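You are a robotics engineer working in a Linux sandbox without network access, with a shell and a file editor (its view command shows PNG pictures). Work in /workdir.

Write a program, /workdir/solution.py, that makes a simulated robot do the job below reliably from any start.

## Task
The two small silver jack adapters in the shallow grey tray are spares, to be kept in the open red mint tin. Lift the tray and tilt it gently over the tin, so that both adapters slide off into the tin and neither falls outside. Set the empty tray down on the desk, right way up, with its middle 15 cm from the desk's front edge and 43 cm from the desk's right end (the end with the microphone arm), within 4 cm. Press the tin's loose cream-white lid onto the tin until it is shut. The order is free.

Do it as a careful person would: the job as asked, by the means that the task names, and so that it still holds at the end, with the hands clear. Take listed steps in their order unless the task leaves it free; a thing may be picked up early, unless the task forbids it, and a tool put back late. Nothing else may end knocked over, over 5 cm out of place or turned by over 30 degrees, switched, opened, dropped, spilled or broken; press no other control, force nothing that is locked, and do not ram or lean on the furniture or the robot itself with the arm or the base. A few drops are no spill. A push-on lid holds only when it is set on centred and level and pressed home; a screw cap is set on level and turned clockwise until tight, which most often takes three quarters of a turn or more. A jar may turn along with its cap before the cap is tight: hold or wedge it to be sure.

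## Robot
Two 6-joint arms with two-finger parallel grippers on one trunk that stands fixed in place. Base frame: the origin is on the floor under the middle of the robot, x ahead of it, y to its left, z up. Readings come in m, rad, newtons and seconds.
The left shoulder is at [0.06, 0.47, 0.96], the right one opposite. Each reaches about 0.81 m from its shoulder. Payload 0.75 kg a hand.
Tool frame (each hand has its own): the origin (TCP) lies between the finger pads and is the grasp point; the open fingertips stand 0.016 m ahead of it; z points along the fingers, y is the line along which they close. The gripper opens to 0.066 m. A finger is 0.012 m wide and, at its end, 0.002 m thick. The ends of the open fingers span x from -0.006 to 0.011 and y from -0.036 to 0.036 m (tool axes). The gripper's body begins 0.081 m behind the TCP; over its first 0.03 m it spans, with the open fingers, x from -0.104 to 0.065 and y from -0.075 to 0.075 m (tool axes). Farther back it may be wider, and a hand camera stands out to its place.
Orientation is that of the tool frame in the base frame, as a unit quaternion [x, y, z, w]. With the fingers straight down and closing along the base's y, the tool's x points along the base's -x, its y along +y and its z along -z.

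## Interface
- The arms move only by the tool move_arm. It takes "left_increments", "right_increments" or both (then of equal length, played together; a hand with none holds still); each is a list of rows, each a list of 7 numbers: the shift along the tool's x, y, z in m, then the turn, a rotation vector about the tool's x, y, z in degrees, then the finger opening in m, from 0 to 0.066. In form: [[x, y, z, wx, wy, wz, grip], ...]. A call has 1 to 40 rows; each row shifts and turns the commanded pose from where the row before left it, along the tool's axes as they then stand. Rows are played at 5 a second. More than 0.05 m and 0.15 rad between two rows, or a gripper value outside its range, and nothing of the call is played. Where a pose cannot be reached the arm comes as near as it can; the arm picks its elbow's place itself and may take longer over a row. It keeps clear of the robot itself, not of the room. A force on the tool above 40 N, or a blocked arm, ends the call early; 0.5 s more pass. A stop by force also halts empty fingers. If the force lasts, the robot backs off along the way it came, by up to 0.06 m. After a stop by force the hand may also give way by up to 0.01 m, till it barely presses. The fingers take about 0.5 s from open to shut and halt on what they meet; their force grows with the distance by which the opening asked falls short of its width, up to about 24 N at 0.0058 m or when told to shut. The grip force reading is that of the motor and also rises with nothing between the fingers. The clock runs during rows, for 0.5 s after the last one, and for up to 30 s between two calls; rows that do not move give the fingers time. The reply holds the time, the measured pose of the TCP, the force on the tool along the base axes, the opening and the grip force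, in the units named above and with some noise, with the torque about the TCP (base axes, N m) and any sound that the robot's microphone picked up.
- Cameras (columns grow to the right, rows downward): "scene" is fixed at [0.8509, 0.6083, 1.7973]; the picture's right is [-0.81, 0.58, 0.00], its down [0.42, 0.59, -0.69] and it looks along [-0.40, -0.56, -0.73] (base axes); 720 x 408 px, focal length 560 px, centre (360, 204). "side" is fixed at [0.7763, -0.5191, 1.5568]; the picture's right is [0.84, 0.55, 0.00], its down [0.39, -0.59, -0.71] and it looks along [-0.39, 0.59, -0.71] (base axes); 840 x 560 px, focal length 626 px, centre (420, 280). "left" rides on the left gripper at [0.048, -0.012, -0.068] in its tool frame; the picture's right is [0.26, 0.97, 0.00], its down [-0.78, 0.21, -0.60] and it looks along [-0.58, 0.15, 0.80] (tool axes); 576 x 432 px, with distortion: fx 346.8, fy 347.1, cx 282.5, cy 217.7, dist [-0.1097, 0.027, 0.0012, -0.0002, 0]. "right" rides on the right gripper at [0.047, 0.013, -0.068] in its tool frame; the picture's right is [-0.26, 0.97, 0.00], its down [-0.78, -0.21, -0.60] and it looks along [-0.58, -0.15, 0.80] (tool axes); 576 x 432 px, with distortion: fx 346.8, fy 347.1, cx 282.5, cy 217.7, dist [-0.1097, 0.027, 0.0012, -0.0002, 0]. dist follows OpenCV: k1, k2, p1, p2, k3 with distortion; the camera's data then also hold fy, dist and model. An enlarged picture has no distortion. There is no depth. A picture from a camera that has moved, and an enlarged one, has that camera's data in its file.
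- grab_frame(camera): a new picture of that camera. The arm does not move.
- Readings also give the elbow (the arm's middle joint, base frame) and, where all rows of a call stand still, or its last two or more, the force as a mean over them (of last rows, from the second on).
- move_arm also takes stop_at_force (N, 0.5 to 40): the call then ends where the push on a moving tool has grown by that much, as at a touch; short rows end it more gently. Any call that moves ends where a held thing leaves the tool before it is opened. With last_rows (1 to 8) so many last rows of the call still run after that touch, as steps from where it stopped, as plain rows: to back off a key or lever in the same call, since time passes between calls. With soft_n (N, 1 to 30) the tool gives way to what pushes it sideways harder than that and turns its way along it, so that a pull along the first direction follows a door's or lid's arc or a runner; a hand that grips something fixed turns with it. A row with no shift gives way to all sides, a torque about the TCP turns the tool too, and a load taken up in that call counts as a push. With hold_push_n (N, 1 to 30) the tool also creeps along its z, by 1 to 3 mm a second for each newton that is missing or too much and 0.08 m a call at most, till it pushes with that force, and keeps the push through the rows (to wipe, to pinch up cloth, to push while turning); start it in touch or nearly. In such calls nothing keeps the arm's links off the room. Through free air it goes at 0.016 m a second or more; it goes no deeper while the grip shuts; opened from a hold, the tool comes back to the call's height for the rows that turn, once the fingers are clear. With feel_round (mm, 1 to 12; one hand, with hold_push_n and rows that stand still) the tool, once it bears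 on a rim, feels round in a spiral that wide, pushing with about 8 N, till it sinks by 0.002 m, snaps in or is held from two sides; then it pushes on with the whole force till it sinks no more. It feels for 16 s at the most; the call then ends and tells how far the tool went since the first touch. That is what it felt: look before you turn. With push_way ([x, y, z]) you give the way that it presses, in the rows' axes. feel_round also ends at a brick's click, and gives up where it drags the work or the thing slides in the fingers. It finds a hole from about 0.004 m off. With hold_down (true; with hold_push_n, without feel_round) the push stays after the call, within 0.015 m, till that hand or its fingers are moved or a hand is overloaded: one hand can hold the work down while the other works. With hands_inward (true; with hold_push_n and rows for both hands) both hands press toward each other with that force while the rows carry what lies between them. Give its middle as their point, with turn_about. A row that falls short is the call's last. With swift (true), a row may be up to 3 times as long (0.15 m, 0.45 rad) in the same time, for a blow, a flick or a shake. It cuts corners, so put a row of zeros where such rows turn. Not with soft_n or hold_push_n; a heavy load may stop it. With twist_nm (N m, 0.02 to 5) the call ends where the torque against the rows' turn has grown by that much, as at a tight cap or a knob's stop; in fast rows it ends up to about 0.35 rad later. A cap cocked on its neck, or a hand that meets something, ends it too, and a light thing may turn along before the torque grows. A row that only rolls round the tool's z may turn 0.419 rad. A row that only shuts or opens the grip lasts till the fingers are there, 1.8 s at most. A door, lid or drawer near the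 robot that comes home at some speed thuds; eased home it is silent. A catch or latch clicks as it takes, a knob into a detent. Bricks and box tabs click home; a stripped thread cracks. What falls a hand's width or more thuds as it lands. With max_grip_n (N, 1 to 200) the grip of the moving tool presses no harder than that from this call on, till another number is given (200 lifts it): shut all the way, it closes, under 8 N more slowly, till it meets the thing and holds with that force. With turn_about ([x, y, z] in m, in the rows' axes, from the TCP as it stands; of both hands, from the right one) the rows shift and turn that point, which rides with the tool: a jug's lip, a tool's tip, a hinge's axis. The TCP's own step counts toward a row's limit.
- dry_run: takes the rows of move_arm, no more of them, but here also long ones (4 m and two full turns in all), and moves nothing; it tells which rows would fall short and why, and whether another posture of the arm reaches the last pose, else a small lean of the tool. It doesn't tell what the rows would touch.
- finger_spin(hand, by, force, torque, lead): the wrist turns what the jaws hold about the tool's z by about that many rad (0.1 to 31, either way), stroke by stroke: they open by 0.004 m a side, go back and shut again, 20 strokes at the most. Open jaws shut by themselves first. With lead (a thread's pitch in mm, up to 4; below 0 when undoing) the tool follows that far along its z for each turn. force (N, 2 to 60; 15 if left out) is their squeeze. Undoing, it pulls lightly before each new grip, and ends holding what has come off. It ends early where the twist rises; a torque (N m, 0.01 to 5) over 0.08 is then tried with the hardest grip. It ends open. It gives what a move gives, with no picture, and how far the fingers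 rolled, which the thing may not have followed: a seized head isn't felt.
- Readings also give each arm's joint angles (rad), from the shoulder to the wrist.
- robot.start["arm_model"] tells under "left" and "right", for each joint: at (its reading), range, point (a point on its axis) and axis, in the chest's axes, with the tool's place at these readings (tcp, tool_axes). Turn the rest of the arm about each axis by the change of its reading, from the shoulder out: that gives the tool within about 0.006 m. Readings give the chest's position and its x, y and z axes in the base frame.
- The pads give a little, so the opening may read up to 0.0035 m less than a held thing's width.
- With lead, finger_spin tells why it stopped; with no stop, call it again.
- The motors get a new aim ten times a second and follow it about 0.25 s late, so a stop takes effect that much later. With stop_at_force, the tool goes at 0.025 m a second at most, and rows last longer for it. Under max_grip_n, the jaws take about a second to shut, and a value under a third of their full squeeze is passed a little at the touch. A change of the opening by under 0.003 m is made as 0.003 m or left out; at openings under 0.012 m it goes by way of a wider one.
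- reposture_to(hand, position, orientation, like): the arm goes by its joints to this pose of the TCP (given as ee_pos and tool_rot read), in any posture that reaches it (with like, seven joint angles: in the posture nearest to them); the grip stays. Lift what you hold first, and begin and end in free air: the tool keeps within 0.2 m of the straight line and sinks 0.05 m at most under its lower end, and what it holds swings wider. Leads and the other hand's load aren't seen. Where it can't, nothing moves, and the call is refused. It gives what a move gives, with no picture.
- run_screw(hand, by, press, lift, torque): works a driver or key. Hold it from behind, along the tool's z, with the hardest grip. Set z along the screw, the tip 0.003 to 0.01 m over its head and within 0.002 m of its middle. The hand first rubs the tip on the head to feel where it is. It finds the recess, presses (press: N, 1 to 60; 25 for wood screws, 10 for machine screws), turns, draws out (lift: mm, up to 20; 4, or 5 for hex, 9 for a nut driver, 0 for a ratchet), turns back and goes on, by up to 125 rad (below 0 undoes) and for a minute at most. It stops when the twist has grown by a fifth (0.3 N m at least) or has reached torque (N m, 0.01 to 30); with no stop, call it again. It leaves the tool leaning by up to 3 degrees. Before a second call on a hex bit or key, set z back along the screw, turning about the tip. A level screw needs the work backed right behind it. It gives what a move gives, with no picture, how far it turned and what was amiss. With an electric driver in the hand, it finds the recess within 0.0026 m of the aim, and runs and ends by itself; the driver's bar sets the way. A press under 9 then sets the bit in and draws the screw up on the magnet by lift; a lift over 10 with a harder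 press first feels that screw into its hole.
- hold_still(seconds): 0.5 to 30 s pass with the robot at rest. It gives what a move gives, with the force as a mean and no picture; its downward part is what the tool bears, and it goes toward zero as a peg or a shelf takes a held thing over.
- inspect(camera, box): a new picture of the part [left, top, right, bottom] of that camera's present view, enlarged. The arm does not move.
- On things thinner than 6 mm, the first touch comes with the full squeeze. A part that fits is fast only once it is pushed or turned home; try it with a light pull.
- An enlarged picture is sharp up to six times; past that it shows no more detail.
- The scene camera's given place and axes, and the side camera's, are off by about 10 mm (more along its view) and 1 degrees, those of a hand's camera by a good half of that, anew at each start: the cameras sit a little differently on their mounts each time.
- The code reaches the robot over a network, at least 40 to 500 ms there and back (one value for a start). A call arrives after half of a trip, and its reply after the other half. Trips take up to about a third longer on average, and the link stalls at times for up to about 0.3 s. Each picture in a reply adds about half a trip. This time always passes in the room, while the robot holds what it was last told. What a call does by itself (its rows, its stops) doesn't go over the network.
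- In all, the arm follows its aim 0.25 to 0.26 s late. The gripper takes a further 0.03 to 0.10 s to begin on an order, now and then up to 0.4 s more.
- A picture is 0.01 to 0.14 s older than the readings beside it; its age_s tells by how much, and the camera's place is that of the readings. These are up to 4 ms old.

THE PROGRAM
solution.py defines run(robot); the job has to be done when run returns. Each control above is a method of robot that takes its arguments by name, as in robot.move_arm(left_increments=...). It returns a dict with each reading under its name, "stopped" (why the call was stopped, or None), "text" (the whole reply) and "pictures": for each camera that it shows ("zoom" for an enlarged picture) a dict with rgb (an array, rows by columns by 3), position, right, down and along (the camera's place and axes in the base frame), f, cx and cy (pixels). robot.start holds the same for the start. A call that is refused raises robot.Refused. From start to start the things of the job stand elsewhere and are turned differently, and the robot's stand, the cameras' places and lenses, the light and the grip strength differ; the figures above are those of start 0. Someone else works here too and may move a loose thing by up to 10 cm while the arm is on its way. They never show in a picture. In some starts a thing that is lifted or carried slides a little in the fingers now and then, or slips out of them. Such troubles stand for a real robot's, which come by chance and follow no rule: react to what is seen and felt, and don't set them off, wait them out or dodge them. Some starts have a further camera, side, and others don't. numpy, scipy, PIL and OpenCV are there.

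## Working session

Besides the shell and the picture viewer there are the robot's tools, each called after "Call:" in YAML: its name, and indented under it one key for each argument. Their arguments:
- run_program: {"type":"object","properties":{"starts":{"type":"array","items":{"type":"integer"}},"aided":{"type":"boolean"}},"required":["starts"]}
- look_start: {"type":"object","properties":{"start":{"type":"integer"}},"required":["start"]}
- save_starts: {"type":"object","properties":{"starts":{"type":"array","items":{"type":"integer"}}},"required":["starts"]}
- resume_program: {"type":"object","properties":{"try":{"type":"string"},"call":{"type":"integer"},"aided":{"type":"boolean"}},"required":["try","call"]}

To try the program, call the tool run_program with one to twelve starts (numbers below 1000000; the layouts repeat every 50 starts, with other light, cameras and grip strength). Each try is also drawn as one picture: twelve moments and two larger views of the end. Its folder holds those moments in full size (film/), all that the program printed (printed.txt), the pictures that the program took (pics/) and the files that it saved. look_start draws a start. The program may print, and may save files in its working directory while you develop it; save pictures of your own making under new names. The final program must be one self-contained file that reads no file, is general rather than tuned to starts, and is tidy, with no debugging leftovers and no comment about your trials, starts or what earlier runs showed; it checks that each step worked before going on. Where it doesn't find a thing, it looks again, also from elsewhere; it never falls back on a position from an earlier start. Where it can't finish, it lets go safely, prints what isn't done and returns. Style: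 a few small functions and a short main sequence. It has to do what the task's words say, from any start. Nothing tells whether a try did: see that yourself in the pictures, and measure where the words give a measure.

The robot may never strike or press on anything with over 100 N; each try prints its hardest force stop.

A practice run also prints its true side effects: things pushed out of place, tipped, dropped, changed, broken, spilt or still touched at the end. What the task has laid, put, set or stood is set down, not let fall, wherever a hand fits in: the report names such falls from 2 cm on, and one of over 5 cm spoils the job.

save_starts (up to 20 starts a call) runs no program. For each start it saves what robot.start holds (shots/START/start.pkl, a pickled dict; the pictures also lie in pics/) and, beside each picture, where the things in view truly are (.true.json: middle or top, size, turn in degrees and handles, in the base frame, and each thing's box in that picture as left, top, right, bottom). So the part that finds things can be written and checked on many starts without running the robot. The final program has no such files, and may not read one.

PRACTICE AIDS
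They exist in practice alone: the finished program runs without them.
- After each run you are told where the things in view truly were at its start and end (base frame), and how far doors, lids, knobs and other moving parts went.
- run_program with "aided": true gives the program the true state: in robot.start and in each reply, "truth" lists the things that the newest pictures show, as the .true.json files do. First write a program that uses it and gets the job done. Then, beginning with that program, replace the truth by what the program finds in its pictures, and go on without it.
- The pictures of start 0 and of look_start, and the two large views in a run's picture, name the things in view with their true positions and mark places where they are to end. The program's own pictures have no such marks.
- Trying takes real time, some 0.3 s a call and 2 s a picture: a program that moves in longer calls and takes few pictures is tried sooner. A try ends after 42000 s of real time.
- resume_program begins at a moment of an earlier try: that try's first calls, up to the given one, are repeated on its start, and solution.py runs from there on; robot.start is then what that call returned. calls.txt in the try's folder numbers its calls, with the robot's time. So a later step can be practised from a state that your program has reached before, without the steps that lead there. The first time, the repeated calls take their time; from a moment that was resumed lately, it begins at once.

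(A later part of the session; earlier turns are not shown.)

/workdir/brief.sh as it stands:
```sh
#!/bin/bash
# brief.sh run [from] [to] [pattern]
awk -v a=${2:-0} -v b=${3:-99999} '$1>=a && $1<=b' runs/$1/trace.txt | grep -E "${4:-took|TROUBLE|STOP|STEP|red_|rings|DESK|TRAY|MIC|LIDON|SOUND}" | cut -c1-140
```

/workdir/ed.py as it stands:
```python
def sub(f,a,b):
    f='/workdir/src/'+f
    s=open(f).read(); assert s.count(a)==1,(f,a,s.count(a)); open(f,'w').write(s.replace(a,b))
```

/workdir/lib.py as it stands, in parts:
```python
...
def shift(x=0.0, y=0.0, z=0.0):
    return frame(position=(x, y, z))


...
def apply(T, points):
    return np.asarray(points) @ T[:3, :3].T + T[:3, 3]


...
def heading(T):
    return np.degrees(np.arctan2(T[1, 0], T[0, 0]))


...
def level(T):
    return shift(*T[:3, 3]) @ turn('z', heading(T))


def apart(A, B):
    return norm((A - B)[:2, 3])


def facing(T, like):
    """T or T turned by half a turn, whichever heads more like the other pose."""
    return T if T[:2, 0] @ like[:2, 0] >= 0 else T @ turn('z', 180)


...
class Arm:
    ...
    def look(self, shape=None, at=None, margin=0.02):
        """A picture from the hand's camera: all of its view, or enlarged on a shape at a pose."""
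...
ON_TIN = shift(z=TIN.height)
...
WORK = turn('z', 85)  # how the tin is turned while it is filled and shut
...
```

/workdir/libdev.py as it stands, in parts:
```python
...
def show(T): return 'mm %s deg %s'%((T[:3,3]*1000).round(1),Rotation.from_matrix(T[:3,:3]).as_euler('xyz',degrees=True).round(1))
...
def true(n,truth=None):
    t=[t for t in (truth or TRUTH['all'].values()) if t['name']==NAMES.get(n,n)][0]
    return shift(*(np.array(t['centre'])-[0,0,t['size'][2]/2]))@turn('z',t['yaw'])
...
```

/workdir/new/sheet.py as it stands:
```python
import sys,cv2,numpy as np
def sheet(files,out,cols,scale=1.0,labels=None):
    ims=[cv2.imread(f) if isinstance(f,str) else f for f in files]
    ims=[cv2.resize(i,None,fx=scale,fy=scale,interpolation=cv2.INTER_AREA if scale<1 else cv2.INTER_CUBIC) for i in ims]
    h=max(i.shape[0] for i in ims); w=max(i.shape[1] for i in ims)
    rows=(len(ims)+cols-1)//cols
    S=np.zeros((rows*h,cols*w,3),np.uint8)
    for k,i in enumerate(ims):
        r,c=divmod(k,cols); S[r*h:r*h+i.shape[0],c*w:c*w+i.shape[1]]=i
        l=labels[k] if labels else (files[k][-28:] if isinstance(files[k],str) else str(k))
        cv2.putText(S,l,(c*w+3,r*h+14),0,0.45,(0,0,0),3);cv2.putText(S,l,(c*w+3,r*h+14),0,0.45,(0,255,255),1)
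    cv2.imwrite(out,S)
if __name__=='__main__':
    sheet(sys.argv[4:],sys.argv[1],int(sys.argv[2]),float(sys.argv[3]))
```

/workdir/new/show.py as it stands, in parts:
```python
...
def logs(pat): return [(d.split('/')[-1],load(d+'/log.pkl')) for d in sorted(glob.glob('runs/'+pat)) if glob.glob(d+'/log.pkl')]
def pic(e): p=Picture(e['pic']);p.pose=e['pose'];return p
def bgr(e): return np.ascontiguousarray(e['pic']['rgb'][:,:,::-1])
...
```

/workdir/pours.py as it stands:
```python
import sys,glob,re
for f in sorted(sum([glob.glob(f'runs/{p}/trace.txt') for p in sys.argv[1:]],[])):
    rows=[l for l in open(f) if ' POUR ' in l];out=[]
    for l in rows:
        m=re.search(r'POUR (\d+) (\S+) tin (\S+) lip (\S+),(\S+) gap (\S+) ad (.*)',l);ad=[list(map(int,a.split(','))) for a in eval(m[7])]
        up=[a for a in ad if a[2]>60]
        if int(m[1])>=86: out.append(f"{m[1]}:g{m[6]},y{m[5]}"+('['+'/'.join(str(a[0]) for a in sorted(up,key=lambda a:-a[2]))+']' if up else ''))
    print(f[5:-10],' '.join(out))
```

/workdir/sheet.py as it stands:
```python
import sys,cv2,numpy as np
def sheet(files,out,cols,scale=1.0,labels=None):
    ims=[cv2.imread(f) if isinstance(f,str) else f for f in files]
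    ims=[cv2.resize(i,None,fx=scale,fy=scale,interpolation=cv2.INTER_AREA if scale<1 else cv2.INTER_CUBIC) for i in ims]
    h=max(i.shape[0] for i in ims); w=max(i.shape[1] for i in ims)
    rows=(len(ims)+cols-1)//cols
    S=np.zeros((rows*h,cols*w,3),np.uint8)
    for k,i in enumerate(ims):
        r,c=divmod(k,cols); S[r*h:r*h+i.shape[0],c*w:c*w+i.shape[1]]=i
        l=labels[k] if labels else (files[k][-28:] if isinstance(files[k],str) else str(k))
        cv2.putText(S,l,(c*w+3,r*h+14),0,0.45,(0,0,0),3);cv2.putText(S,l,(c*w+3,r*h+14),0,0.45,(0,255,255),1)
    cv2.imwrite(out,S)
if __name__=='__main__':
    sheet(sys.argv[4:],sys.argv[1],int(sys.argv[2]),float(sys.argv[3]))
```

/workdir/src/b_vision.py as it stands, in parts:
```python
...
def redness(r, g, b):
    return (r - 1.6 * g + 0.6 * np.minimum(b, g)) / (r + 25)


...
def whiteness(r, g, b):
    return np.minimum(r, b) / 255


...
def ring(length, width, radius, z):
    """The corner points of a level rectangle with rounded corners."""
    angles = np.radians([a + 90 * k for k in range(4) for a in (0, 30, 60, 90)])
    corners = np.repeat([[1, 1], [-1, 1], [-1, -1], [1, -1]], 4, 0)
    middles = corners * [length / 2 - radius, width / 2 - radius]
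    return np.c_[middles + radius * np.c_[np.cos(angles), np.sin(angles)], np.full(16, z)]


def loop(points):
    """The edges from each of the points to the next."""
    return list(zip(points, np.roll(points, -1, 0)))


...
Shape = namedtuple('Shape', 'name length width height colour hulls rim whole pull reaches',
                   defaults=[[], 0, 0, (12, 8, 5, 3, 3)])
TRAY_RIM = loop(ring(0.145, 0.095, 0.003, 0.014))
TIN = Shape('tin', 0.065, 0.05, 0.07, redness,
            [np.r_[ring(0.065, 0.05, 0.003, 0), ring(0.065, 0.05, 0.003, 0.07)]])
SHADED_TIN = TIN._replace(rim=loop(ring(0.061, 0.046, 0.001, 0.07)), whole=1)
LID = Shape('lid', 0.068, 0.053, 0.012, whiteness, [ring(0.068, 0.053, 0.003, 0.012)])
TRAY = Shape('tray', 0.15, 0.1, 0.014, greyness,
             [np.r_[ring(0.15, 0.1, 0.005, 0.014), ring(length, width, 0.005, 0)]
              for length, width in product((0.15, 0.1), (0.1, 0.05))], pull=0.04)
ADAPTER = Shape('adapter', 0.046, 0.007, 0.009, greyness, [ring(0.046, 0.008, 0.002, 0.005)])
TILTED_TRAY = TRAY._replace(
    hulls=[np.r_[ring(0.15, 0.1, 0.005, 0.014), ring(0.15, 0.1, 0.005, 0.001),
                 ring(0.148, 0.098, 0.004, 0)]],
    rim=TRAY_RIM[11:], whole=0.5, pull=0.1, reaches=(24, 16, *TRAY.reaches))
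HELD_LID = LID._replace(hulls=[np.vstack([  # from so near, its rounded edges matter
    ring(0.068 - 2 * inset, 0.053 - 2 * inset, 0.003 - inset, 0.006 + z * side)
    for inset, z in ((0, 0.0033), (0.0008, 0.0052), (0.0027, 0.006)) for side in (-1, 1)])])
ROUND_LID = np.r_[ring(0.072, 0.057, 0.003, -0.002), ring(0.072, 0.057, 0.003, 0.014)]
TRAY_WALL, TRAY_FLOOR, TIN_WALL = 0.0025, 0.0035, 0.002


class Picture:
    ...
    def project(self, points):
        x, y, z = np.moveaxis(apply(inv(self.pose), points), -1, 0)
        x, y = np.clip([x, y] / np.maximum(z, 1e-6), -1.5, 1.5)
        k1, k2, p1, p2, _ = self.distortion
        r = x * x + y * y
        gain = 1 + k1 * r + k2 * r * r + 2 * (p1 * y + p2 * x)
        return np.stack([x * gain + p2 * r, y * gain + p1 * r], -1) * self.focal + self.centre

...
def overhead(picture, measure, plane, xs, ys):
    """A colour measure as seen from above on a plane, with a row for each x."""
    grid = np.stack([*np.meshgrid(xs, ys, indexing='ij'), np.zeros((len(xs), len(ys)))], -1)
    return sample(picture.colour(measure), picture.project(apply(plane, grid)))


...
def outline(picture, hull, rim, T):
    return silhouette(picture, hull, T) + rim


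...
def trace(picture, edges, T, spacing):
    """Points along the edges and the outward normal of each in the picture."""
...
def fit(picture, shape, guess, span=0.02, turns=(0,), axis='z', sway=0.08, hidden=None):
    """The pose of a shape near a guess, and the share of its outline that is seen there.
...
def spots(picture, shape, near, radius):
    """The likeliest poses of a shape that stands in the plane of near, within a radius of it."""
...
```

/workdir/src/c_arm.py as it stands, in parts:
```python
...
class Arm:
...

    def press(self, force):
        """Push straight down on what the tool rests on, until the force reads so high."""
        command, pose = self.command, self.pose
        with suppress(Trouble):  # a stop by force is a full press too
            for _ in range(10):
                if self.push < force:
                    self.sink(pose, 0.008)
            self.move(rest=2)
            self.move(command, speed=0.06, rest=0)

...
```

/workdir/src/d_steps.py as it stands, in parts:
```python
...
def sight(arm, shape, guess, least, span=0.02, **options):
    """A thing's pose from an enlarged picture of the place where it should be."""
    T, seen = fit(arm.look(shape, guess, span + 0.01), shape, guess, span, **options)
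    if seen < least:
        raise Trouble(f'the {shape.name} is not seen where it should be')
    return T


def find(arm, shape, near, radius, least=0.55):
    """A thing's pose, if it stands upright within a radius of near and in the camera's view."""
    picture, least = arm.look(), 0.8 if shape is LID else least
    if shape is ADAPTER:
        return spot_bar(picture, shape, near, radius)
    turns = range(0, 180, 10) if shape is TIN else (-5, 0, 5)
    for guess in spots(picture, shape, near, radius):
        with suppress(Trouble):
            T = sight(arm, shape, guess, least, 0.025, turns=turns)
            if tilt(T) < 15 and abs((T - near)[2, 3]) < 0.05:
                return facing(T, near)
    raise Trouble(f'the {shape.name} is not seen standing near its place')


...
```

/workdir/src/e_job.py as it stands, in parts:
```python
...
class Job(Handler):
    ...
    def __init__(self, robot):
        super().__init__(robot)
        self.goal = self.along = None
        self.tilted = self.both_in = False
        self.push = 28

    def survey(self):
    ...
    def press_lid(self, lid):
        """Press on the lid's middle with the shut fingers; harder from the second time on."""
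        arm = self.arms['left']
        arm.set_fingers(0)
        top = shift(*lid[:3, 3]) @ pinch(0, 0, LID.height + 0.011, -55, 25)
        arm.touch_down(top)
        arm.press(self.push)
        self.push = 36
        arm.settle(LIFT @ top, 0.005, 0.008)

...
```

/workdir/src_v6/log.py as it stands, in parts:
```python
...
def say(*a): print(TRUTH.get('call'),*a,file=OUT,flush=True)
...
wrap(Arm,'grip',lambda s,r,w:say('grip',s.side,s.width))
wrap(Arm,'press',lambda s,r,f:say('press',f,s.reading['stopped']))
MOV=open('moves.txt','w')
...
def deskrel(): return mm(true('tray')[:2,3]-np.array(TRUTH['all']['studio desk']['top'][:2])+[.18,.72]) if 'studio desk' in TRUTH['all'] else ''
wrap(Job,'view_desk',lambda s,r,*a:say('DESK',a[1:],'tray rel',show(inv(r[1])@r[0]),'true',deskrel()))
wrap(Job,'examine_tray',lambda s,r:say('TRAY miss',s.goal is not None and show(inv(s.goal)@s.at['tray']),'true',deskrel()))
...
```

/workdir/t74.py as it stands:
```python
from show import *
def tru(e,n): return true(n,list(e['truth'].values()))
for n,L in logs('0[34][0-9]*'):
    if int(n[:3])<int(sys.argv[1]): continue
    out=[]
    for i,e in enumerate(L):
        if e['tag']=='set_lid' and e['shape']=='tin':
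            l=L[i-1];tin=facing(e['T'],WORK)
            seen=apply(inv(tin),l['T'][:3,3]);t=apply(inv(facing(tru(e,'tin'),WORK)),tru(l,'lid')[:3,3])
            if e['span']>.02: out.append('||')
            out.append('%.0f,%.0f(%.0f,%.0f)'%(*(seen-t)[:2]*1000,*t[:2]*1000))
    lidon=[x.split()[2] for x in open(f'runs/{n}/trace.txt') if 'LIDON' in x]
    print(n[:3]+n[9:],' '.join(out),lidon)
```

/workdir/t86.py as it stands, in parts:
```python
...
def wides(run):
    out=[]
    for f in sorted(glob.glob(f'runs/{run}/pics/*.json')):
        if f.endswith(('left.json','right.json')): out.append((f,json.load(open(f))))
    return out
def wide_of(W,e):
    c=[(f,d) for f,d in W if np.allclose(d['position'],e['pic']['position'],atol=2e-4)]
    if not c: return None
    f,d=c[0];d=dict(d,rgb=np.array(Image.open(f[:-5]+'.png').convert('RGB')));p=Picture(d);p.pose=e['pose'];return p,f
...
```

View /workdir/v/a.png

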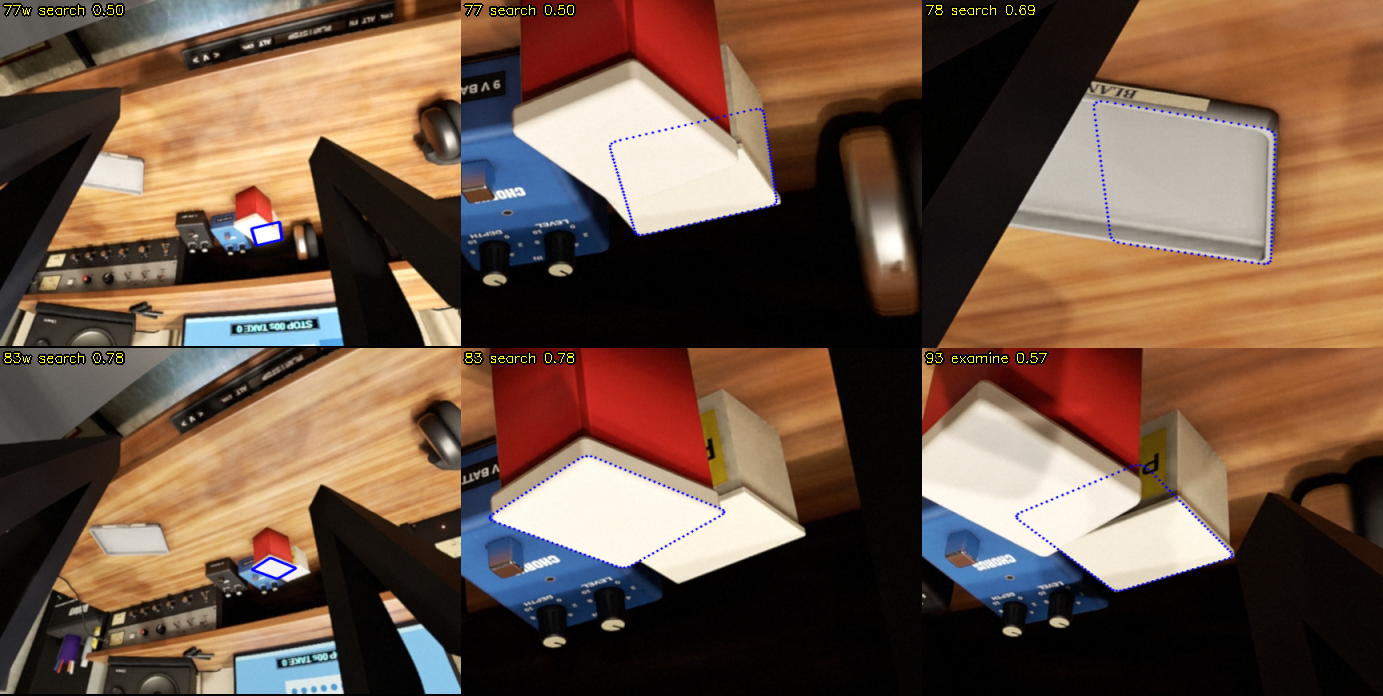

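```bash
cd /workdir; cat > t92.py <<'E'
from t86 import *
from multiprocessing import Pool
def red_or_white(r,g,b): return np.maximum(redness(r,g,b),whiteness(r,g,b)-.15)
SHUT=Shape('tin',.068,.053,.082,red_or_white,[np.r_[ring(.065,.05,.003,0),ring(.068,.053,.003,.07),ring(.068,.053,.003,.08),ring(.065,.05,.002,.082)]])
E=[]
for run,L in logs('04[4-6]*'):
    W=wides(run);n=0;last=None
    for i,e in enumerate(L):
        if e.get('shape')=='lid' and e['tag'] in('examine','search','take') and 'mint tin lid' in e['truth'] and e['truth']['mint tin lid']['centre'][2]>.87:
            t=true('lid',list(e['truth'].values()))
            good=e['seen']>.77 and apart(t,e['T'])<.04
            if (good or (run=='046_start24' and i in(71,77,92,93))) and n<9:
                n+=1;w=wide_of(W,e) if e['tag']!='take' else None
                E.append((run,i,e,w and w[0],e['T'] if good else t,good))
def job(k):
    run,i,e,w,T,good=E[k];T=T@inv(ON_TIN);rng=np.random.default_rng(k)
    if e['tag']=='take': F,s=fit(pic(e),SHUT,e['guess']@inv(ON_TIN),.015,sway=.02);rank=0
    else:
        if w is None: return None
        a=rng.uniform(0,6.28);near=shift(.06*np.cos(a),.06*np.sin(a),.8-T[2,3])@level(T);S=spots(w,SHUT,near,.14)
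        R=[fit(w,SHUT,g,.025,range(0,180,10)) for g in S];rank=next((k for k,(F,s) in enumerate(R) if s>.55),-1);F,s=R[max(rank,0)]
        s=(round(s,2),[round(x[1],2) for x in R])
    d=(F@ON_TIN-T@ON_TIN)[:3,3]*1000
    return f"{run[1:]} {i} {e['tag'][:2]} {'' if good else 'BAD'} r{rank} s{np.round(s,2) if e['tag']=='take' else [float(x) for x in s[1]]} d{d.round().astype(int).tolist()} y{heading(inv(facing(T,F))@F):.0f}",norm(d),abs(heading(inv(facing(T,F))@F)),rank,e['tag']
if __name__=='__main__':
    R=[r for r in Pool(2).map(job,range(len(E))) if r]
    for r in R:
        if r[1]>9 or r[2]>4 or r[3]!=0 or '6_start24' in r[0]: print(r[0])
    for tag in('examine','search','take'): print(tag,len([r for r in R if r[4]==tag]),np.percentile([r[1:3] for r in R if r[4]==tag],[50,90],axis=0).round(1).tolist())
E
time OMP_NUM_THREADS=1 OPENBLAS_NUM_THREADS=1 python3 t92.py
```

```text
44_start10 74 ex  r0 s[0.82, 0.39, 0.26] d[15, -16, -14] y-2
44_start10 77 ex  r0 s[0.87, 0.46, 0.48] d[5, -7, -4] y-3
44_start11 75 ex  r0 s[0.89, 0.56, 0.2] d[6, -6, -5] y2
44_start11 77 ex  r0 s[0.87, 0.39, 0.17] d[7, -6, -5] y2
44_start11 80 ex  r0 s[0.82, 0.38, 0.48] d[6, -6, -3] y0
44_start14 141 ex  r0 s[0.8, 0.39, 0.17] d[9, -8, -6] y-0
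44_start14 143 ex  r0 s[0.81, 0.5, 0.39] d[9, -9, -6] y-1
44_start14 144 ex  r0 s[0.81, 0.48, 0.39] d[9, -8, -6] y0
44_start16 88 ex  r0 s[0.8, 0.41, 0.15] d[5, -6, -4] y-1
44_start17 67 ex  r0 s[0.75, 0.4, 0.5] d[7, -7, -4] y-2
44_start17 69 ex  r0 s[0.84, 0.4, 0.13] d[8, -8, -5] y1
44_start17 71 ex  r0 s[0.81, 0.42, 0.44] d[8, -7, -5] y1
44_start17 72 ex  r0 s[0.82, 0.4, 0.46] d[8, -7, -5] y1
44_start19 74 ex  r0 s[0.77, 0.4, 0.42] d[9, -9, -6] y3
44_start19 76 ex  r0 s[0.8, 0.39, 0.18] d[9, -7, -5] y1
44_start19 78 ex  r0 s[0.77, 0.38, 0.21] d[9, -7, -5] y1
44_start19 79 ex  r0 s[0.84, 0.37, 0.84] d[6, 7, -3] y-1
44_start19 81 ex  r0 s[0.78, 0.74, 0.04] d[8, -10, -4] y3
44_start4 112 ex  r0 s[0.66, 0.47, 0.32] d[9, -2, -8] y-4
44_start4 114 ex  r0 s[0.61, 0.63, 0.56] d[2, 14, 0] y-4
44_start4 116 ex  r0 s[0.71, 0.41, 0.42] d[10, 4, -8] y-0
44_start4 121 ex  r0 s[0.67, 0.13, 0.2] d[10, 18, -7] y0
44_start4 123 ex  r0 s[0.68, 0.38, 0.44] d[12, 5, -7] y1
45_start14 59 ex  r0 s[0.85, 0.46, 0.16] d[6, -6, -4] y1
45_start14 61 ex  r0 s[0.86, 0.45, 0.38] d[8, -8, -5] y1
45_start14 64 ex  r1 s[0.51, 0.81, 0.5] d[10, -5, -5] y0
45_start17 68 ex  r0 s[0.79, 0.41, 0.43] d[10, -10, -8] y-0
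45_start17 73 ex  r0 s[0.77, 0.68, 0.46] d[11, -3, -6] y2
45_start21 83 ex  r0 s[0.83, 0.44, 0.4] d[6, -6, -3] y1
45_start22 86 ex  r0 s[0.85, 0.41, 0.32] d[8, -7, -6] y3
45_start22 88 ex  r0 s[0.82, 0.43, 0.47] d[7, 8, -5] y-0
45_start22 89 ex  r0 s[0.8, 0.43, 0.8] d[5, 7, -4] y0
45_start23 73 ex  r0 s[0.81, 0.4, 0.45] d[8, -8, -6] y0
45_start23 75 ex  r0 s[0.81, 0.39, 0.45] d[7, -6, -5] y0
45_start23 76 ex  r0 s[0.8, 0.45, 0.39] d[8, -7, -5] y0
45_start23 78 ex  r0 s[0.71, 0.43, 0.49] d[5, 0, -1] y-6
45_start4 73 ex  r0 s[0.74, 0.46, 0.33] d[3, -3, 0] y6
45_start4 75 ex  r0 s[0.65, 0.61, 0.64] d[3, 12, -12] y2
45_start4 76 ta  r0 s0.56 d[-3, 13, -10] y0
45_start4 77 ex  r0 s[0.69, 0.36, 0.39] d[10, -3, -7] y6
45_start4 90 ex  r0 s[0.78, 0.42, 0.18] d[11, 10, -8] y-5
45_start4 92 ex  r0 s[0.8, 0.41, 0.2] d[5, -7, -4] y-0
46_start11 86 ex  r0 s[0.85, 0.4, 0.33] d[7, -7, -5] y2
46_start11 89 ex  r0 s[0.85, 0.43, 0.5] d[8, -11, -8] y1
46_start22 78 ex  r0 s[0.84, 0.38, 0.51] d[6, 7, -4] y-1
46_start22 79 ex  r0 s[0.86, 0.34, 0.86] d[7, 7, -4] y-2
46_start23 79 ex  r0 s[0.82, 0.38, 0.42] d[8, -7, -6] y2
46_start23 80 ex  r0 s[0.82, 0.82, 0.4] d[8, -7, -6] y1
46_start23 82 ex  r0 s[0.74, 0.45, 0.41] d[10, -4, -4] y1
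46_start24 68 ex  r0 s[0.81, 0.8, 0.48] d[1, -2, 0] y2
46_start24 69 ex  r0 s[0.79, 0.8, 0.25] d[7, 6, -4] y0
46_start24 70 ta  r0 s0.48 d[0, -1, 2] y0
46_start24 71 ex BAD r0 s[0.78, 0.79, 0.46] d[8, -2, -8] y3
46_start24 77 se BAD r0 s[0.8, 0.8, 0.42] d[35, 4, -22] y2
46_start24 83 se  r0 s[0.85, 0.85, 0.85] d[33, -12, -16] y3
46_start24 92 ex BAD r0 s[0.78, 0.41, 0.18] d[9, -2, -8] y3
46_start24 93 ex BAD r0 s[0.78, 0.78, 0.48] d[9, -2, -8] y3
46_start24 104 se  r0 s[0.85, 0.85, 0.41] d[32, -12, -16] y3
46_start26 69 ex  r0 s[0.78, 0.78, 0.29] d[10, 9, -7] y-7
46_start26 70 ex  r0 s[0.79, 0.79, 0.4] d[8, 8, -5] y-6
46_start30 59 ex  r0 s[0.83, 0.4, 0.42] d[8, -7, -5] y1
46_start4 63 ex  r0 s[0.75, 0.58, 0.42] d[4, -4, 0] y6
46_start4 76 ex  r0 s[0.82, 0.45, 0.39] d[9, -10, -7] y4
46_start4 77 ex  r0 s[0.79, 0.56, 0.44] d[10, -10, -7] y5
46_start4 79 ex  r1 s[0.46, 0.69, 0.4] d[6, -6, -1] y5
examine 83 [[10.7, 1.1], [14.9, 4.5]]
search 3 [[39.1, 2.6], [40.5, 2.6]]
take 40 [[1.8, 0.2], [3.8, 0.4]]
real	0m57.806s
user	1m45.156s
sys	0m2.148s
```

```bash
cd /workdir; sed -i 's/whiteness(r,g,b)-.15)/greyness(r,g,b)*np.minimum(r\/100,1))/; s/if r\[1\]>9 or r\[2\]>4 or r\[3\]!=0 or/if r[1]>11 or r[2]>4 or r[3]!=0 or/' t92.py; time OMP_NUM_THREADS=1 OPENBLAS_NUM_THREADS=1 python3 t92.py | tail -24
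```

```text
46_start23 80 ex  r0 s[0.72, 0.72, 0.4] d[10, -10, -7] y4
46_start24 68 ex  r0 s[0.72, 0.52, 0.72] d[1, -2, 0] y0
46_start24 69 ex  r1 s[0.35, 0.75, 0.23] d[7, 6, -4] y-0
46_start24 70 ta  r0 s0.49 d[0, -2, 2] y0
46_start24 71 ex BAD r0 s[0.69, 0.48, 0.44] d[9, -2, -9] y2
46_start24 77 se BAD r0 s[0.76, 0.43, 0.42] d[37, 2, -23] y1
46_start24 83 se  r0 s[0.76, 0.43, 0.44] d[38, -16, -20] y6
46_start24 92 ex BAD r0 s[0.71, 0.37, 0.26] d[10, -2, -9] y2
46_start24 93 ex BAD r0 s[0.71, 0.52, 0.46] d[10, -2, -9] y2
46_start24 104 se  r0 s[0.76, 0.44, 0.26] d[38, -16, -20] y4
46_start26 69 ex  r0 s[0.69, 0.47, 0.46] d[4, 7, -2] y-6
46_start26 70 ex  r0 s[0.7, 0.43, 0.35] d[12, 10, -8] y-7
46_start27 61 ex  r1 s[0.54, 0.68, 0.46] d[1, -1, 0] y-0
46_start27 62 ex  r1 s[0.53, 0.69, 0.46] d[2, -2, 0] y1
46_start30 59 ex  r0 s[0.76, 0.47, 0.47] d[10, -7, -6] y0
46_start30 60 ex  r0 s[0.76, 0.51, 0.76] d[10, -7, -6] y-0
46_start30 62 ex  r0 s[0.71, 0.5, 0.57] d[7, -4, -1] y-4
46_start4 63 ex  r0 s[0.71, 0.58, 0.5] d[5, -5, -2] y6
46_start4 76 ex  r0 s[0.72, 0.45, 0.25] d[10, -12, -8] y5
46_start4 77 ex  r0 s[0.71, 0.59, 0.45] d[11, -12, -8] y5
46_start4 79 ex  r1 s[0.47, 0.6, 0.39] d[17, -11, -10] y2
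examine 83 [[14.3, 2.0], [17.9, 5.5]]
search 3 [[45.4, 3.7], [45.7, 5.3]]
take 40 [[2.4, 0.1], [3.6, 0.4]]
real	1m1.174s
user	1m52.363s
sys	0m2.010s
```

```bash
cd /workdir; cat > e1.py <<'E'
from ed import sub
sub('d_steps.py','''    picture, least = arm.look(), 0.8 if shape is LID else least
''','''    picture = arm.look()
''')
sub('d_steps.py','''    for guess in spots(picture, shape, near, radius):
        with suppress(Trouble):
            T = sight(arm, shape, guess, least, 0.025, turns=turns)
''','''    for guess in (*spots(picture, shape, near, radius), near):
        wary = shape is LID and guess is not near  # other things are white too
        with suppress(Trouble):
            T = sight(arm, shape, guess, 0.8 if wary else least, 0.025, turns=turns)
''')
E
python3 e1.py; ./mk.sh log; for s in 23 11 4; do echo == $s; ./brief.sh 046_start$s 50 999 'took|TROUBLE|STOP|red_|rings|MIC|LIDON|SOUND|look_into'; done; for s in 26 22 27 30; do ./brief.sh 046_start$s 0 999 'TROUBLE|STOP|red_|rings|MIC|LIDON|TRAY|DESK' | cut -d' ' -f2- | tr '\n' ';' | sed 's/tray rel//g; s/0\/0,0,//g'; echo; done; python3 pours.py '046*'
```

```text
== 23
53 took tray right lean 20 to 442,-256,800/0,0,65
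79 took tin left lean 20 to 430,-0,800/0,0,85
118 took tray right lean 25 to 476,-10,947/-65,0,85
214 #47 look_into_tin tin 0.99 424,-9,794/2,1,90 G -9,-2,-6 E -2,-5,-6/1
215 #48 rings 3
218 #49 look_into_tin tin 0.99 424,-9,794/3,1,90 G 0,0,0 E -2,-5,-6/1
219 #50 rings 3
223 #51 look_into_tin tin 0.98 424,-8,793/2,0,90 G 0,1,-1 E -2,-5,-7/1
224 #52 rings 3
255 #64 look_into_tin tin 0.99 424,-9,794/2,1,90 G -10,-2,-6 E -2,-5,-6/1
256 #65 rings 3
259 #66 look_into_tin tin 0.99 424,-9,794/3,1,90 G -0,0,0 E -2,-5,-6/1
260 #67 rings 3
264 #68 look_into_tin tin 0.99 424,-8,793/2,0,90 G 0,1,-1 E -2,-5,-7/1
265 #69 rings 3
283 took lid left lean 20 to 434,-6,895/0,0,85
310 LIDON -1,0,71/0,0,-1
322 SOUND heard: snap
340 took lid left lean 40 to 541,117,870/0,0,81
== 11
52 took tray right lean 20 to 438,-233,800/0,0,65
76 take TROUBLE the tin is not seen where it should be
95 took tin left lean 30 to 430,-0,800/0,0,85
130 took tray right lean 25 to 483,-9,947/-65,0,84
228 #52 look_into_tin tin 0.99 434,3,804/0,-3,90 G -5,8,4 E 3,6,4/-1
229 #53 rings 2
232 #54 look_into_tin tin 0.99 433,4,803/0,-3,90 G -0,1,-0 E 3,7,3/-1
233 #55 rings 2
237 #56 look_into_tin tin 0.98 436,3,804/-2,-3,90 G 3,-1,1 E 4,7,4/-1
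238 #57 rings 3
270 #69 look_into_tin tin 0.99 434,3,803/0,-3,90 G -6,4,3 E 3,7,3/-1
271 #70 rings 3
274 #71 look_into_tin tin 0.99 433,4,803/0,-3,90 G -1,0,-0 E 2,7,3/-1
275 #72 rings 3
279 #73 look_into_tin tin 0.99 435,4,804/-1,-3,90 G 2,-0,0 E 4,7,3/-1
280 #74 rings 4
299 took lid left lean 30 to 439,-1,895/0,0,83
327 SOUND heard: snap
335 LIDON 0,0,70/0,0,1
368 took lid right lean 20 to 378,-13,870/0,0,66
== 4
51 took tray right lean 20 to 392,-305,800/0,0,65
76 took tin left lean 30 to 430,-30,800/0,0,-95
116 took tray right lean 25 to 476,-43,947/-65,0,83
210 #47 look_into_tin tin 0.60 425,-33,785/-4,-3,-91 G -7,5,-15 E -2,-8,-15/-1
211 #48 rings 8
239 took lid left lean 30 to 434,-38,895/0,0,84
277 LIDON -4,-2,70/0,0,0
310 took lid left lean 40 to 434,-45,895/0,0,-96
314 red_unchanged 0.36
356 LIDON 0,0,71/0,0,-3
367 SOUND heard: snap
376 STOP left elbow 60 stopped in row 1 (left hand): the force on the tool passed its limit at 40 N (th
376 move TROUBLE the left arm has stopped in row 1 (left hand): the force on the tool passed its limit at 40 N (the readings are from after 
390 took lid left lean 40 to 521,21,870/0,0,-57
DESK (28, 0.27, 0.65)  162,546,-90 true 160,550;TRAY miss False true 160,550;DESK (30, 0.25, 0.65)  162,546,90 true 160,550;TRAY miss 111,41,19 true 160,550;TRAY miss -12,-8,2 true 157,416;TRAY miss -17,-12,-4 true 158,409;#56 rings 6;TRAY miss -17,-13,-4 true 158,409;LIDON 0,0,71/0,0,5;
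view_desk TROUBLE the tray is not seen standing near its place;DESK (30, 0.25, 0.65)  164,554,89 true 160,550;TRAY miss False true 160,550;view_desk TROUBLE the tray is not seen standing near its place;DESK (33, 0.32, 0.65)  162,542,-89 true 160,550;TRAY miss False true 160,550;view_desk TROUBLE the tray is not seen standing near its place;view_desk TROUBLE the tray is not seen standing near its place;view_desk TROUBLE the tray is not seen standing near its place;DESK (30, 0.25, 0.55)  164,552,89 true 160,550;TRAY miss 116,38,19 true 160,550;TRAY miss -9,-12,2 true 155,417;TRAY miss -5,-16,-3 true 158,419;#67 rings 5;TRAY miss -5,-16,-3 true 158,419;LIDON 0,0,71/0,0,-1;
DESK (28, 0.27, 0.65)  162,546,90 true 160,550;TRAY miss False true 160,550;DESK (30, 0.25, 0.65)  162,546,90 true 160,550;TRAY miss 110,38,26 true 160,550;TRAY miss -1,-1,2 true 147,434;TRAY miss 13,5,5 true 147,449;#48 rings 6;TRAY miss 13,5,5 true 147,449;LIDON -3,-0,71;
DESK (28, 0.27, 0.65)  162,546,90 true 160,550;TRAY miss False true 160,550;DESK (30, 0.25, 0.65)  162,546,90 true 160,550;TRAY miss 110,38,22 true 160,550;TRAY miss -11,-4,0 true 149,422;TRAY miss -3,-7,-2 true 154,429;#48 rings 6;TRAY miss -3,-7,-1 true 154,429;LIDON -0,0,71/0,0,-0;
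046_start11 86:g13,y-10[8/-22] 93:g12,y-8[-18] 100:g14,y-9[-20] 107:g13,y-9 114:g11,y-8 120:g15,y-10
046_start22 86:g11,y-13[0/-23] 93:g12,y-10[-22] 100:g12,y-10[-20] 107:g16,y-10 114:g13,y-10 120:g14,y-9
046_start23 86:g8,y-10[0/-30] 93:g11,y-11[-30] 100:g11,y-9[-26] 107:g10,y-11[-21] 114:g14,y-12 120:g12,y-10
046_start24 86:g10,y-12[2/-26] 93:g9,y-13[-25] 100:g12,y-14[-23] 107:g12,y-13[-16] 114:g14,y-12 120:g13,y-12
046_start26 86:g3,y-8[15/-20] 86:g9,y-11[4/-31] 93:g6,y-8[7/-28] 93:g14,y-14[9/-26] 100:g4,y-7[12/-23] 100:g12,y-11[12/-23] 107:g9,y-13 114:g5,y-11 120:g7,y-11
046_start27 86:g12,y-11[2/-29] 93:g14,y-8[6/-25] 100:g13,y-8[7/-25] 107:g15,y-10[-13] 114:g15,y-8 120:g10,y-7
046_start30 86:g10,y-10[2/-25] 93:g10,y-12[-22] 100:g10,y-11[-19] 107:g16,y-13 114:g15,y-9 120:g15,y-6
046_start4 86:g6,y-10[-1/-28] 93:g9,y-13[-26] 100:g11,y-13[-23] 107:g11,y-14[-15] 114:g12,y-12 120:g13,y-13
```

```bash
cd /workdir; cat > t93.py <<'E'
from show import *
ims=[]
for run,L in logs('04[3-6]*'):
    seen=set()
    for i,e in enumerate(L):
        if e['tag']=='above' and len(seen)<1+(run in('046_start23','046_start11')):
            seen.add(i);p=pic(e);xs, ys = np.arange(-0.034, 0.034, 0.0004), np.arange(-0.026, 0.026, 0.0004)
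            im=np.nan_to_num(np.dstack([overhead(p,lambda *c,k=k:c[k],e['T']@shift(z=.008),xs,ys) for k in(2,1,0)]))
            im=np.uint8(255*(im/255)**.6).copy();cv2.putText(im,f"{run[1:3]}/{run[9:]}:{e['seen']}",(2,12),0,.4,(0,255,255));ims.append(im)
while len(ims)%10: ims.append(0*ims[0])
cv2.imwrite('v/a.png',np.vstack([np.hstack(ims[k:k+10]) for k in range(0,len(ims),10)]))
E
python3 t93.py
```

```text
(no output)
```

View /workdir/v/a.png

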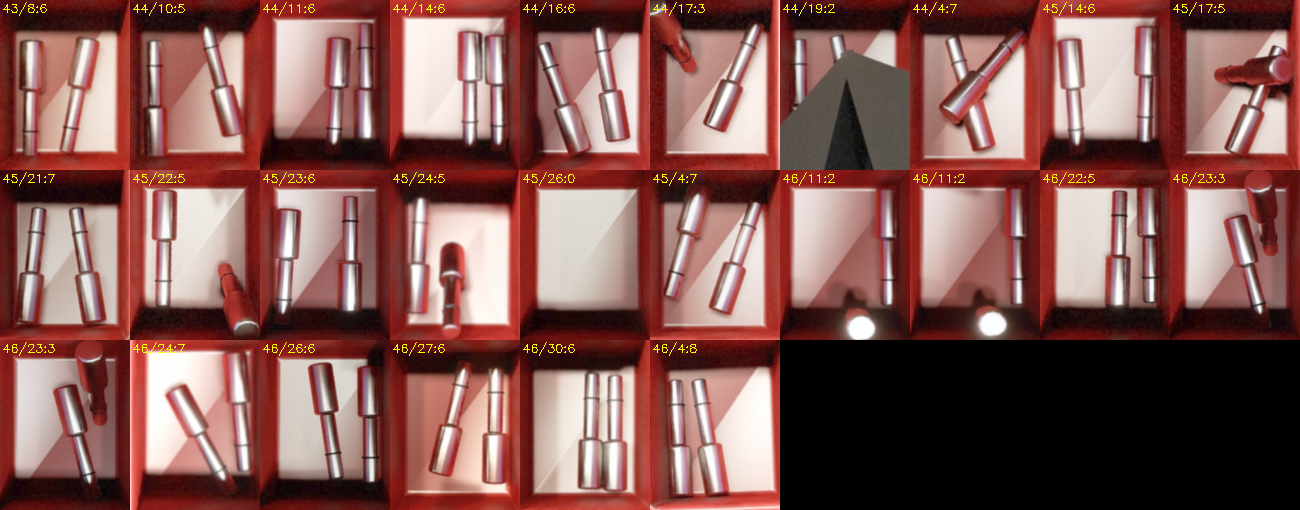

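```bash
cd /workdir; python3 t74.py 46; cat > t94.py <<'E'
from show import *
L=logs(sys.argv[1])[0][1];ims=[]
idx=[i for i,e in enumerate(L) if e['tag']=='set_lid' and e['shape']=='tin'];i=idx[int(sys.argv[2])]
e,l=L[i],L[i-1];tru=lambda n:true(n,list(e['truth'].values()))
print(i,e['truth']['mint tin lid'],show(e['T']),show(l['T']))
pred=facing(l['T']@inv(facing(tru('lid'),l['T']))@tru('tin'),e['T'])
def draw(e,items):
    im=np.uint8(255*(bgr(e)/255)**.6);im=cv2.resize(im,None,fx=1.3,fy=1.3,interpolation=cv2.INTER_CUBIC);p=pic(e)
    for S,T,col in items:
        X,N=trace(p,outline(p,S.hulls[0],S.rim,T),T,.002)
        for u in p.project(apply(T,X)): cv2.circle(im,tuple(np.round(((u+.5)*1.3-.5)*8).astype(int).tolist()),7,col,-1,cv2.LINE_AA,3)
    return im
cv2.imwrite('v/a.png',np.hstack([draw(e,[(SHADED_TIN,e['T'],(255,255,0))]),draw(l,[(HELD_LID,l['T'],(255,0,0)),(SHADED_TIN,e['T'],(255,255,0))])]))
E
python3 t94.py 046_start4 3
```

```text
04611 || -2,1(16,-15) 1,1(4,1) 1,0(-2,2) 2,1(-3,-1) ['0,0,70/0,0,1']
04622 || -0,1(13,-8) 1,1(0,-1) ['0,0,71/0,0,-1']
04623 || -0,0(8,-9) 0,0(1,1) -0,-1(-0,1) ['-1,0,71/0,0,-1']
04624 || 1,0(12,-7) 1,-0(-0,2) 1,-0(-1,1) ['-2,1,70/0,0,-1']
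04626 || -1,-0(7,-7) 0,0(1,1) -0,0(1,-0) ['0,0,71/0,0,5']
04627 || 0,-1(12,-3) 1,-0(-1,-1) 2,-0(-2,1) ['-3,-0,70/0,0,1']
04630 || 1,-1(7,-6) 1,0(-1,-0) ['-0,0,71/0,0,-0']
0464 || -1,1(5,-9) 3,2(2,-1) 3,2(-2,-2) 3,2(-3,-2) || -2,0(6,-5) 1,0(4,-1) 2,1(-3,2) 0,0(-2,-2) -1,-0(0,0) ['-4,-2,70/0,0,0', '0,0,71/0,0,-3']
62 {'name': 'mint tin lid', 'centre': [0.432, -0.026, 0.889], 'size': [0.068, 0.053, 0.012], 'yaw': -90.0, 'tilt': 2, 'foot_top_z': [0.881, 0.896]} mm [432.9 -30.6 791.3] deg [-3.3 -3.4 84.9] mm [427.1 -35.1 877. ] deg [-3.4 -3.4 85.2]
```

View /workdir/v/a.png

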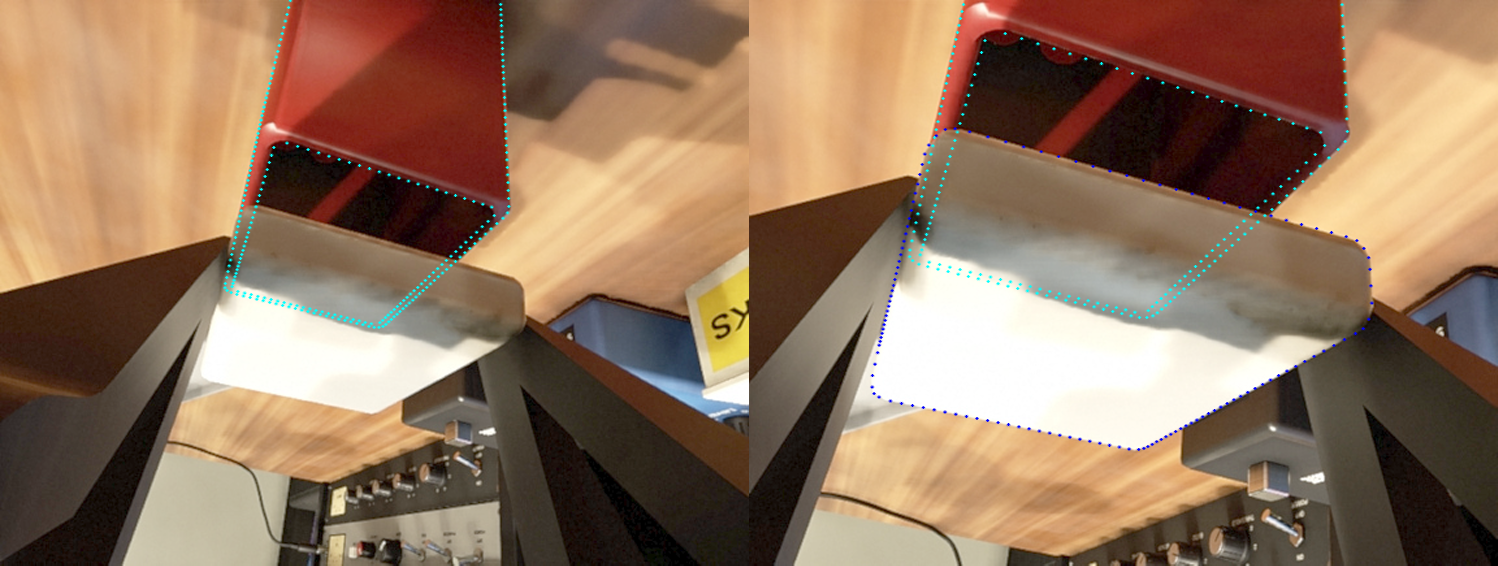

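```bash
cd /workdir; cat > t95.py <<'E'
from show import *
from multiprocessing import Pool
C=[]
for n,L in logs('04[4-6]*'):
    for i,e in enumerate(L):
        if e['tag']=='set_lid' and e['shape']=='tin' and e['span']<.02: C.append((n,e,L[i-1]))
def tin(r,top,ri,wall=.002,z=.07):
    return SHADED_TIN._replace(hulls=[np.r_[ring(.065,.05,r,0),ring(.065,.05,r,.07-top),ring(.065-2*top,.05-2*top,r-top,.07)]],rim=loop(ring(.065-2*wall,.05-2*wall,ri,z)))
V={'now':SHADED_TIN,'r4':tin(.004,0,.002),'r5':tin(.005,0,.003),'r4top':tin(.004,.0007,.002,z=.0697),'r3top':tin(.003,.0007,.001,z=.0697),'r4w':tin(.004,.0007,.002,.0023,.0697)}
def job(k):
    n,e,l=C[k];tru=lambda m:true(m,list(e['truth'].values()));t=apply(inv(facing(tru('tin'),WORK)),tru('lid')[:3,3]+[0,0,.006])
    lid,_=fit(pic(l),HELD_LID,l['guess'],l['span']);out=[]
    for S in V.values():
        T,s=fit(pic(e),S,e['guess'],e['span'],hidden=apply(lid,ROUND_LID));out.append([*(apply(inv(facing(T,WORK)),apply(lid,(0,0,.006)))-t)*1000,s])
    return out
if __name__=='__main__':
    R=np.array(Pool(2).map(job,range(len(C))));ok=np.abs(R[...,0]).min(1)<6;print(len(R),ok.sum())
    for j,m in enumerate(V): print(m,'mean',R[ok,j].mean(0).round(2),'sd',R[ok,j].std(0).round(2),'>2.5:',(np.hypot(R[:,j,0],R[:,j,1])>2.5).sum())
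E
time OMP_NUM_THREADS=1 OPENBLAS_NUM_THREADS=1 python3 t95.py
```

```text
68 68
now mean [1.01 0.35 2.24 0.3 ] sd [1.53 0.79 0.9  0.05] >2.5: 10
r4 mean [0.04 0.29 1.78 0.29] sd [1.75 0.81 1.26 0.05] >2.5: 13
r5 mean [-0.67  0.23  1.54  0.29] sd [1.68 0.79 1.76 0.05] >2.5: 19
r4top mean [0.22 0.32 1.43 0.29] sd [1.74 0.81 1.14 0.05] >2.5: 12
r3top mean [0.9  0.29 1.62 0.3 ] sd [1.52 0.83 1.07 0.05] >2.5: 11
r4w mean [0.12 0.23 1.28 0.3 ] sd [1.62 0.68 0.96 0.05] >2.5: 10
real	0m40.709s
user	1m10.339s
sys	0m1.465s
```

```bash
cd /workdir; python3 - <<'E'
s=open('src/b_vision.py').read()
a=s.index("TRAY_RIM = loop");b=s.index("TRAY_WALL, TRAY_FLOOR")
s=s[:a]+'''TRAY_RIM = loop(ring(0.145, 0.095, 0.003, 0.014))
TIN = Shape('tin', 0.065, 0.05, 0.07, redness, [solid(0.065, 0.05, 0.003, (0, 0), (0, 0.07))])
LID = Shape('lid', 0.068, 0.053, 0.012, whiteness, [ring(0.068, 0.053, 0.003, 0.012)])
TRAY = Shape('tray', 0.15, 0.1, 0.014, greyness,
             [np.r_[ring(0.15, 0.1, 0.005, 0.014), ring(length, width, 0.005, 0)]
              for length, width in product((0.15, 0.1), (0.1, 0.05))], pull=0.04)
ADAPTER = Shape('adapter', 0.046, 0.007, 0.009, greyness, [ring(0.046, 0.008, 0.002, 0.005)])
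# From very near, their rounded edges matter.
SHADED_TIN = TIN._replace(
    hulls=[solid(0.065, 0.05, 0.004, (0, 0), (0, 0.0693), (0.0007, 0.07))],
    rim=loop(ring(0.0604, 0.0454, 0.002, 0.0697)), whole=1)
HELD_LID = LID._replace(
    hulls=[solid(0.068, 0.053, 0.003, (0.0027, 0), (0.0008, 0.0008), (0, 0.0027),
                 (0, 0.0093), (0.0008, 0.0112), (0.0027, 0.012))])
TILTED_TRAY = TRAY._replace(
    hulls=[solid(0.15, 0.1, 0.005, (0.001, 0), (0, 0.001), (0, 0.014))],
    rim=TRAY_RIM[11:], whole=0.5, pull=0.1, reaches=(24, 16, *TRAY.reaches))
ROUND_LID = solid(0.072, 0.057, 0.003, (0, -0.002), (0, 0.014))
'''+s[b:]
s=s.replace('''def loop(points):''','''def solid(length, width, radius, *levels):
    """The points of a rounded block, from an inset and a height for each of its levels."""
    return np.vstack([ring(length - 2 * inset, width - 2 * inset, radius - inset, z)
                      for inset, z in levels])


def loop(points):''')
open('src/b_vision.py','w').write(s)
E
cat > e1.py <<'E'
from ed import sub
sub('c_arm.py','''    def press(self, force):
        """Push straight down on what the tool rests on, until the force reads so high."""''','''    def press(self):
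        """Push straight down on what the tool rests on; less hard once that has snapped home."""''')
sub('c_arm.py','if self.push < force:','if self.push < (20 if self.snapped else 32):')
sub('e_job.py','''        arm.press(self.push)
        self.push = 36
''','''        arm.press()
''')
sub('e_job.py','''        self.push = 28
''','')
sub('e_job.py','with the shut fingers; harder from the second time on."""','with the shut fingers."""')
sub('log.py',"lambda s,r,f:say('press',f,s.reading['stopped'])","lambda s,r:say('press',s.reading['stopped'])")
E
python3 e1.py; ./mk.sh log
```

```text
(no output)
```

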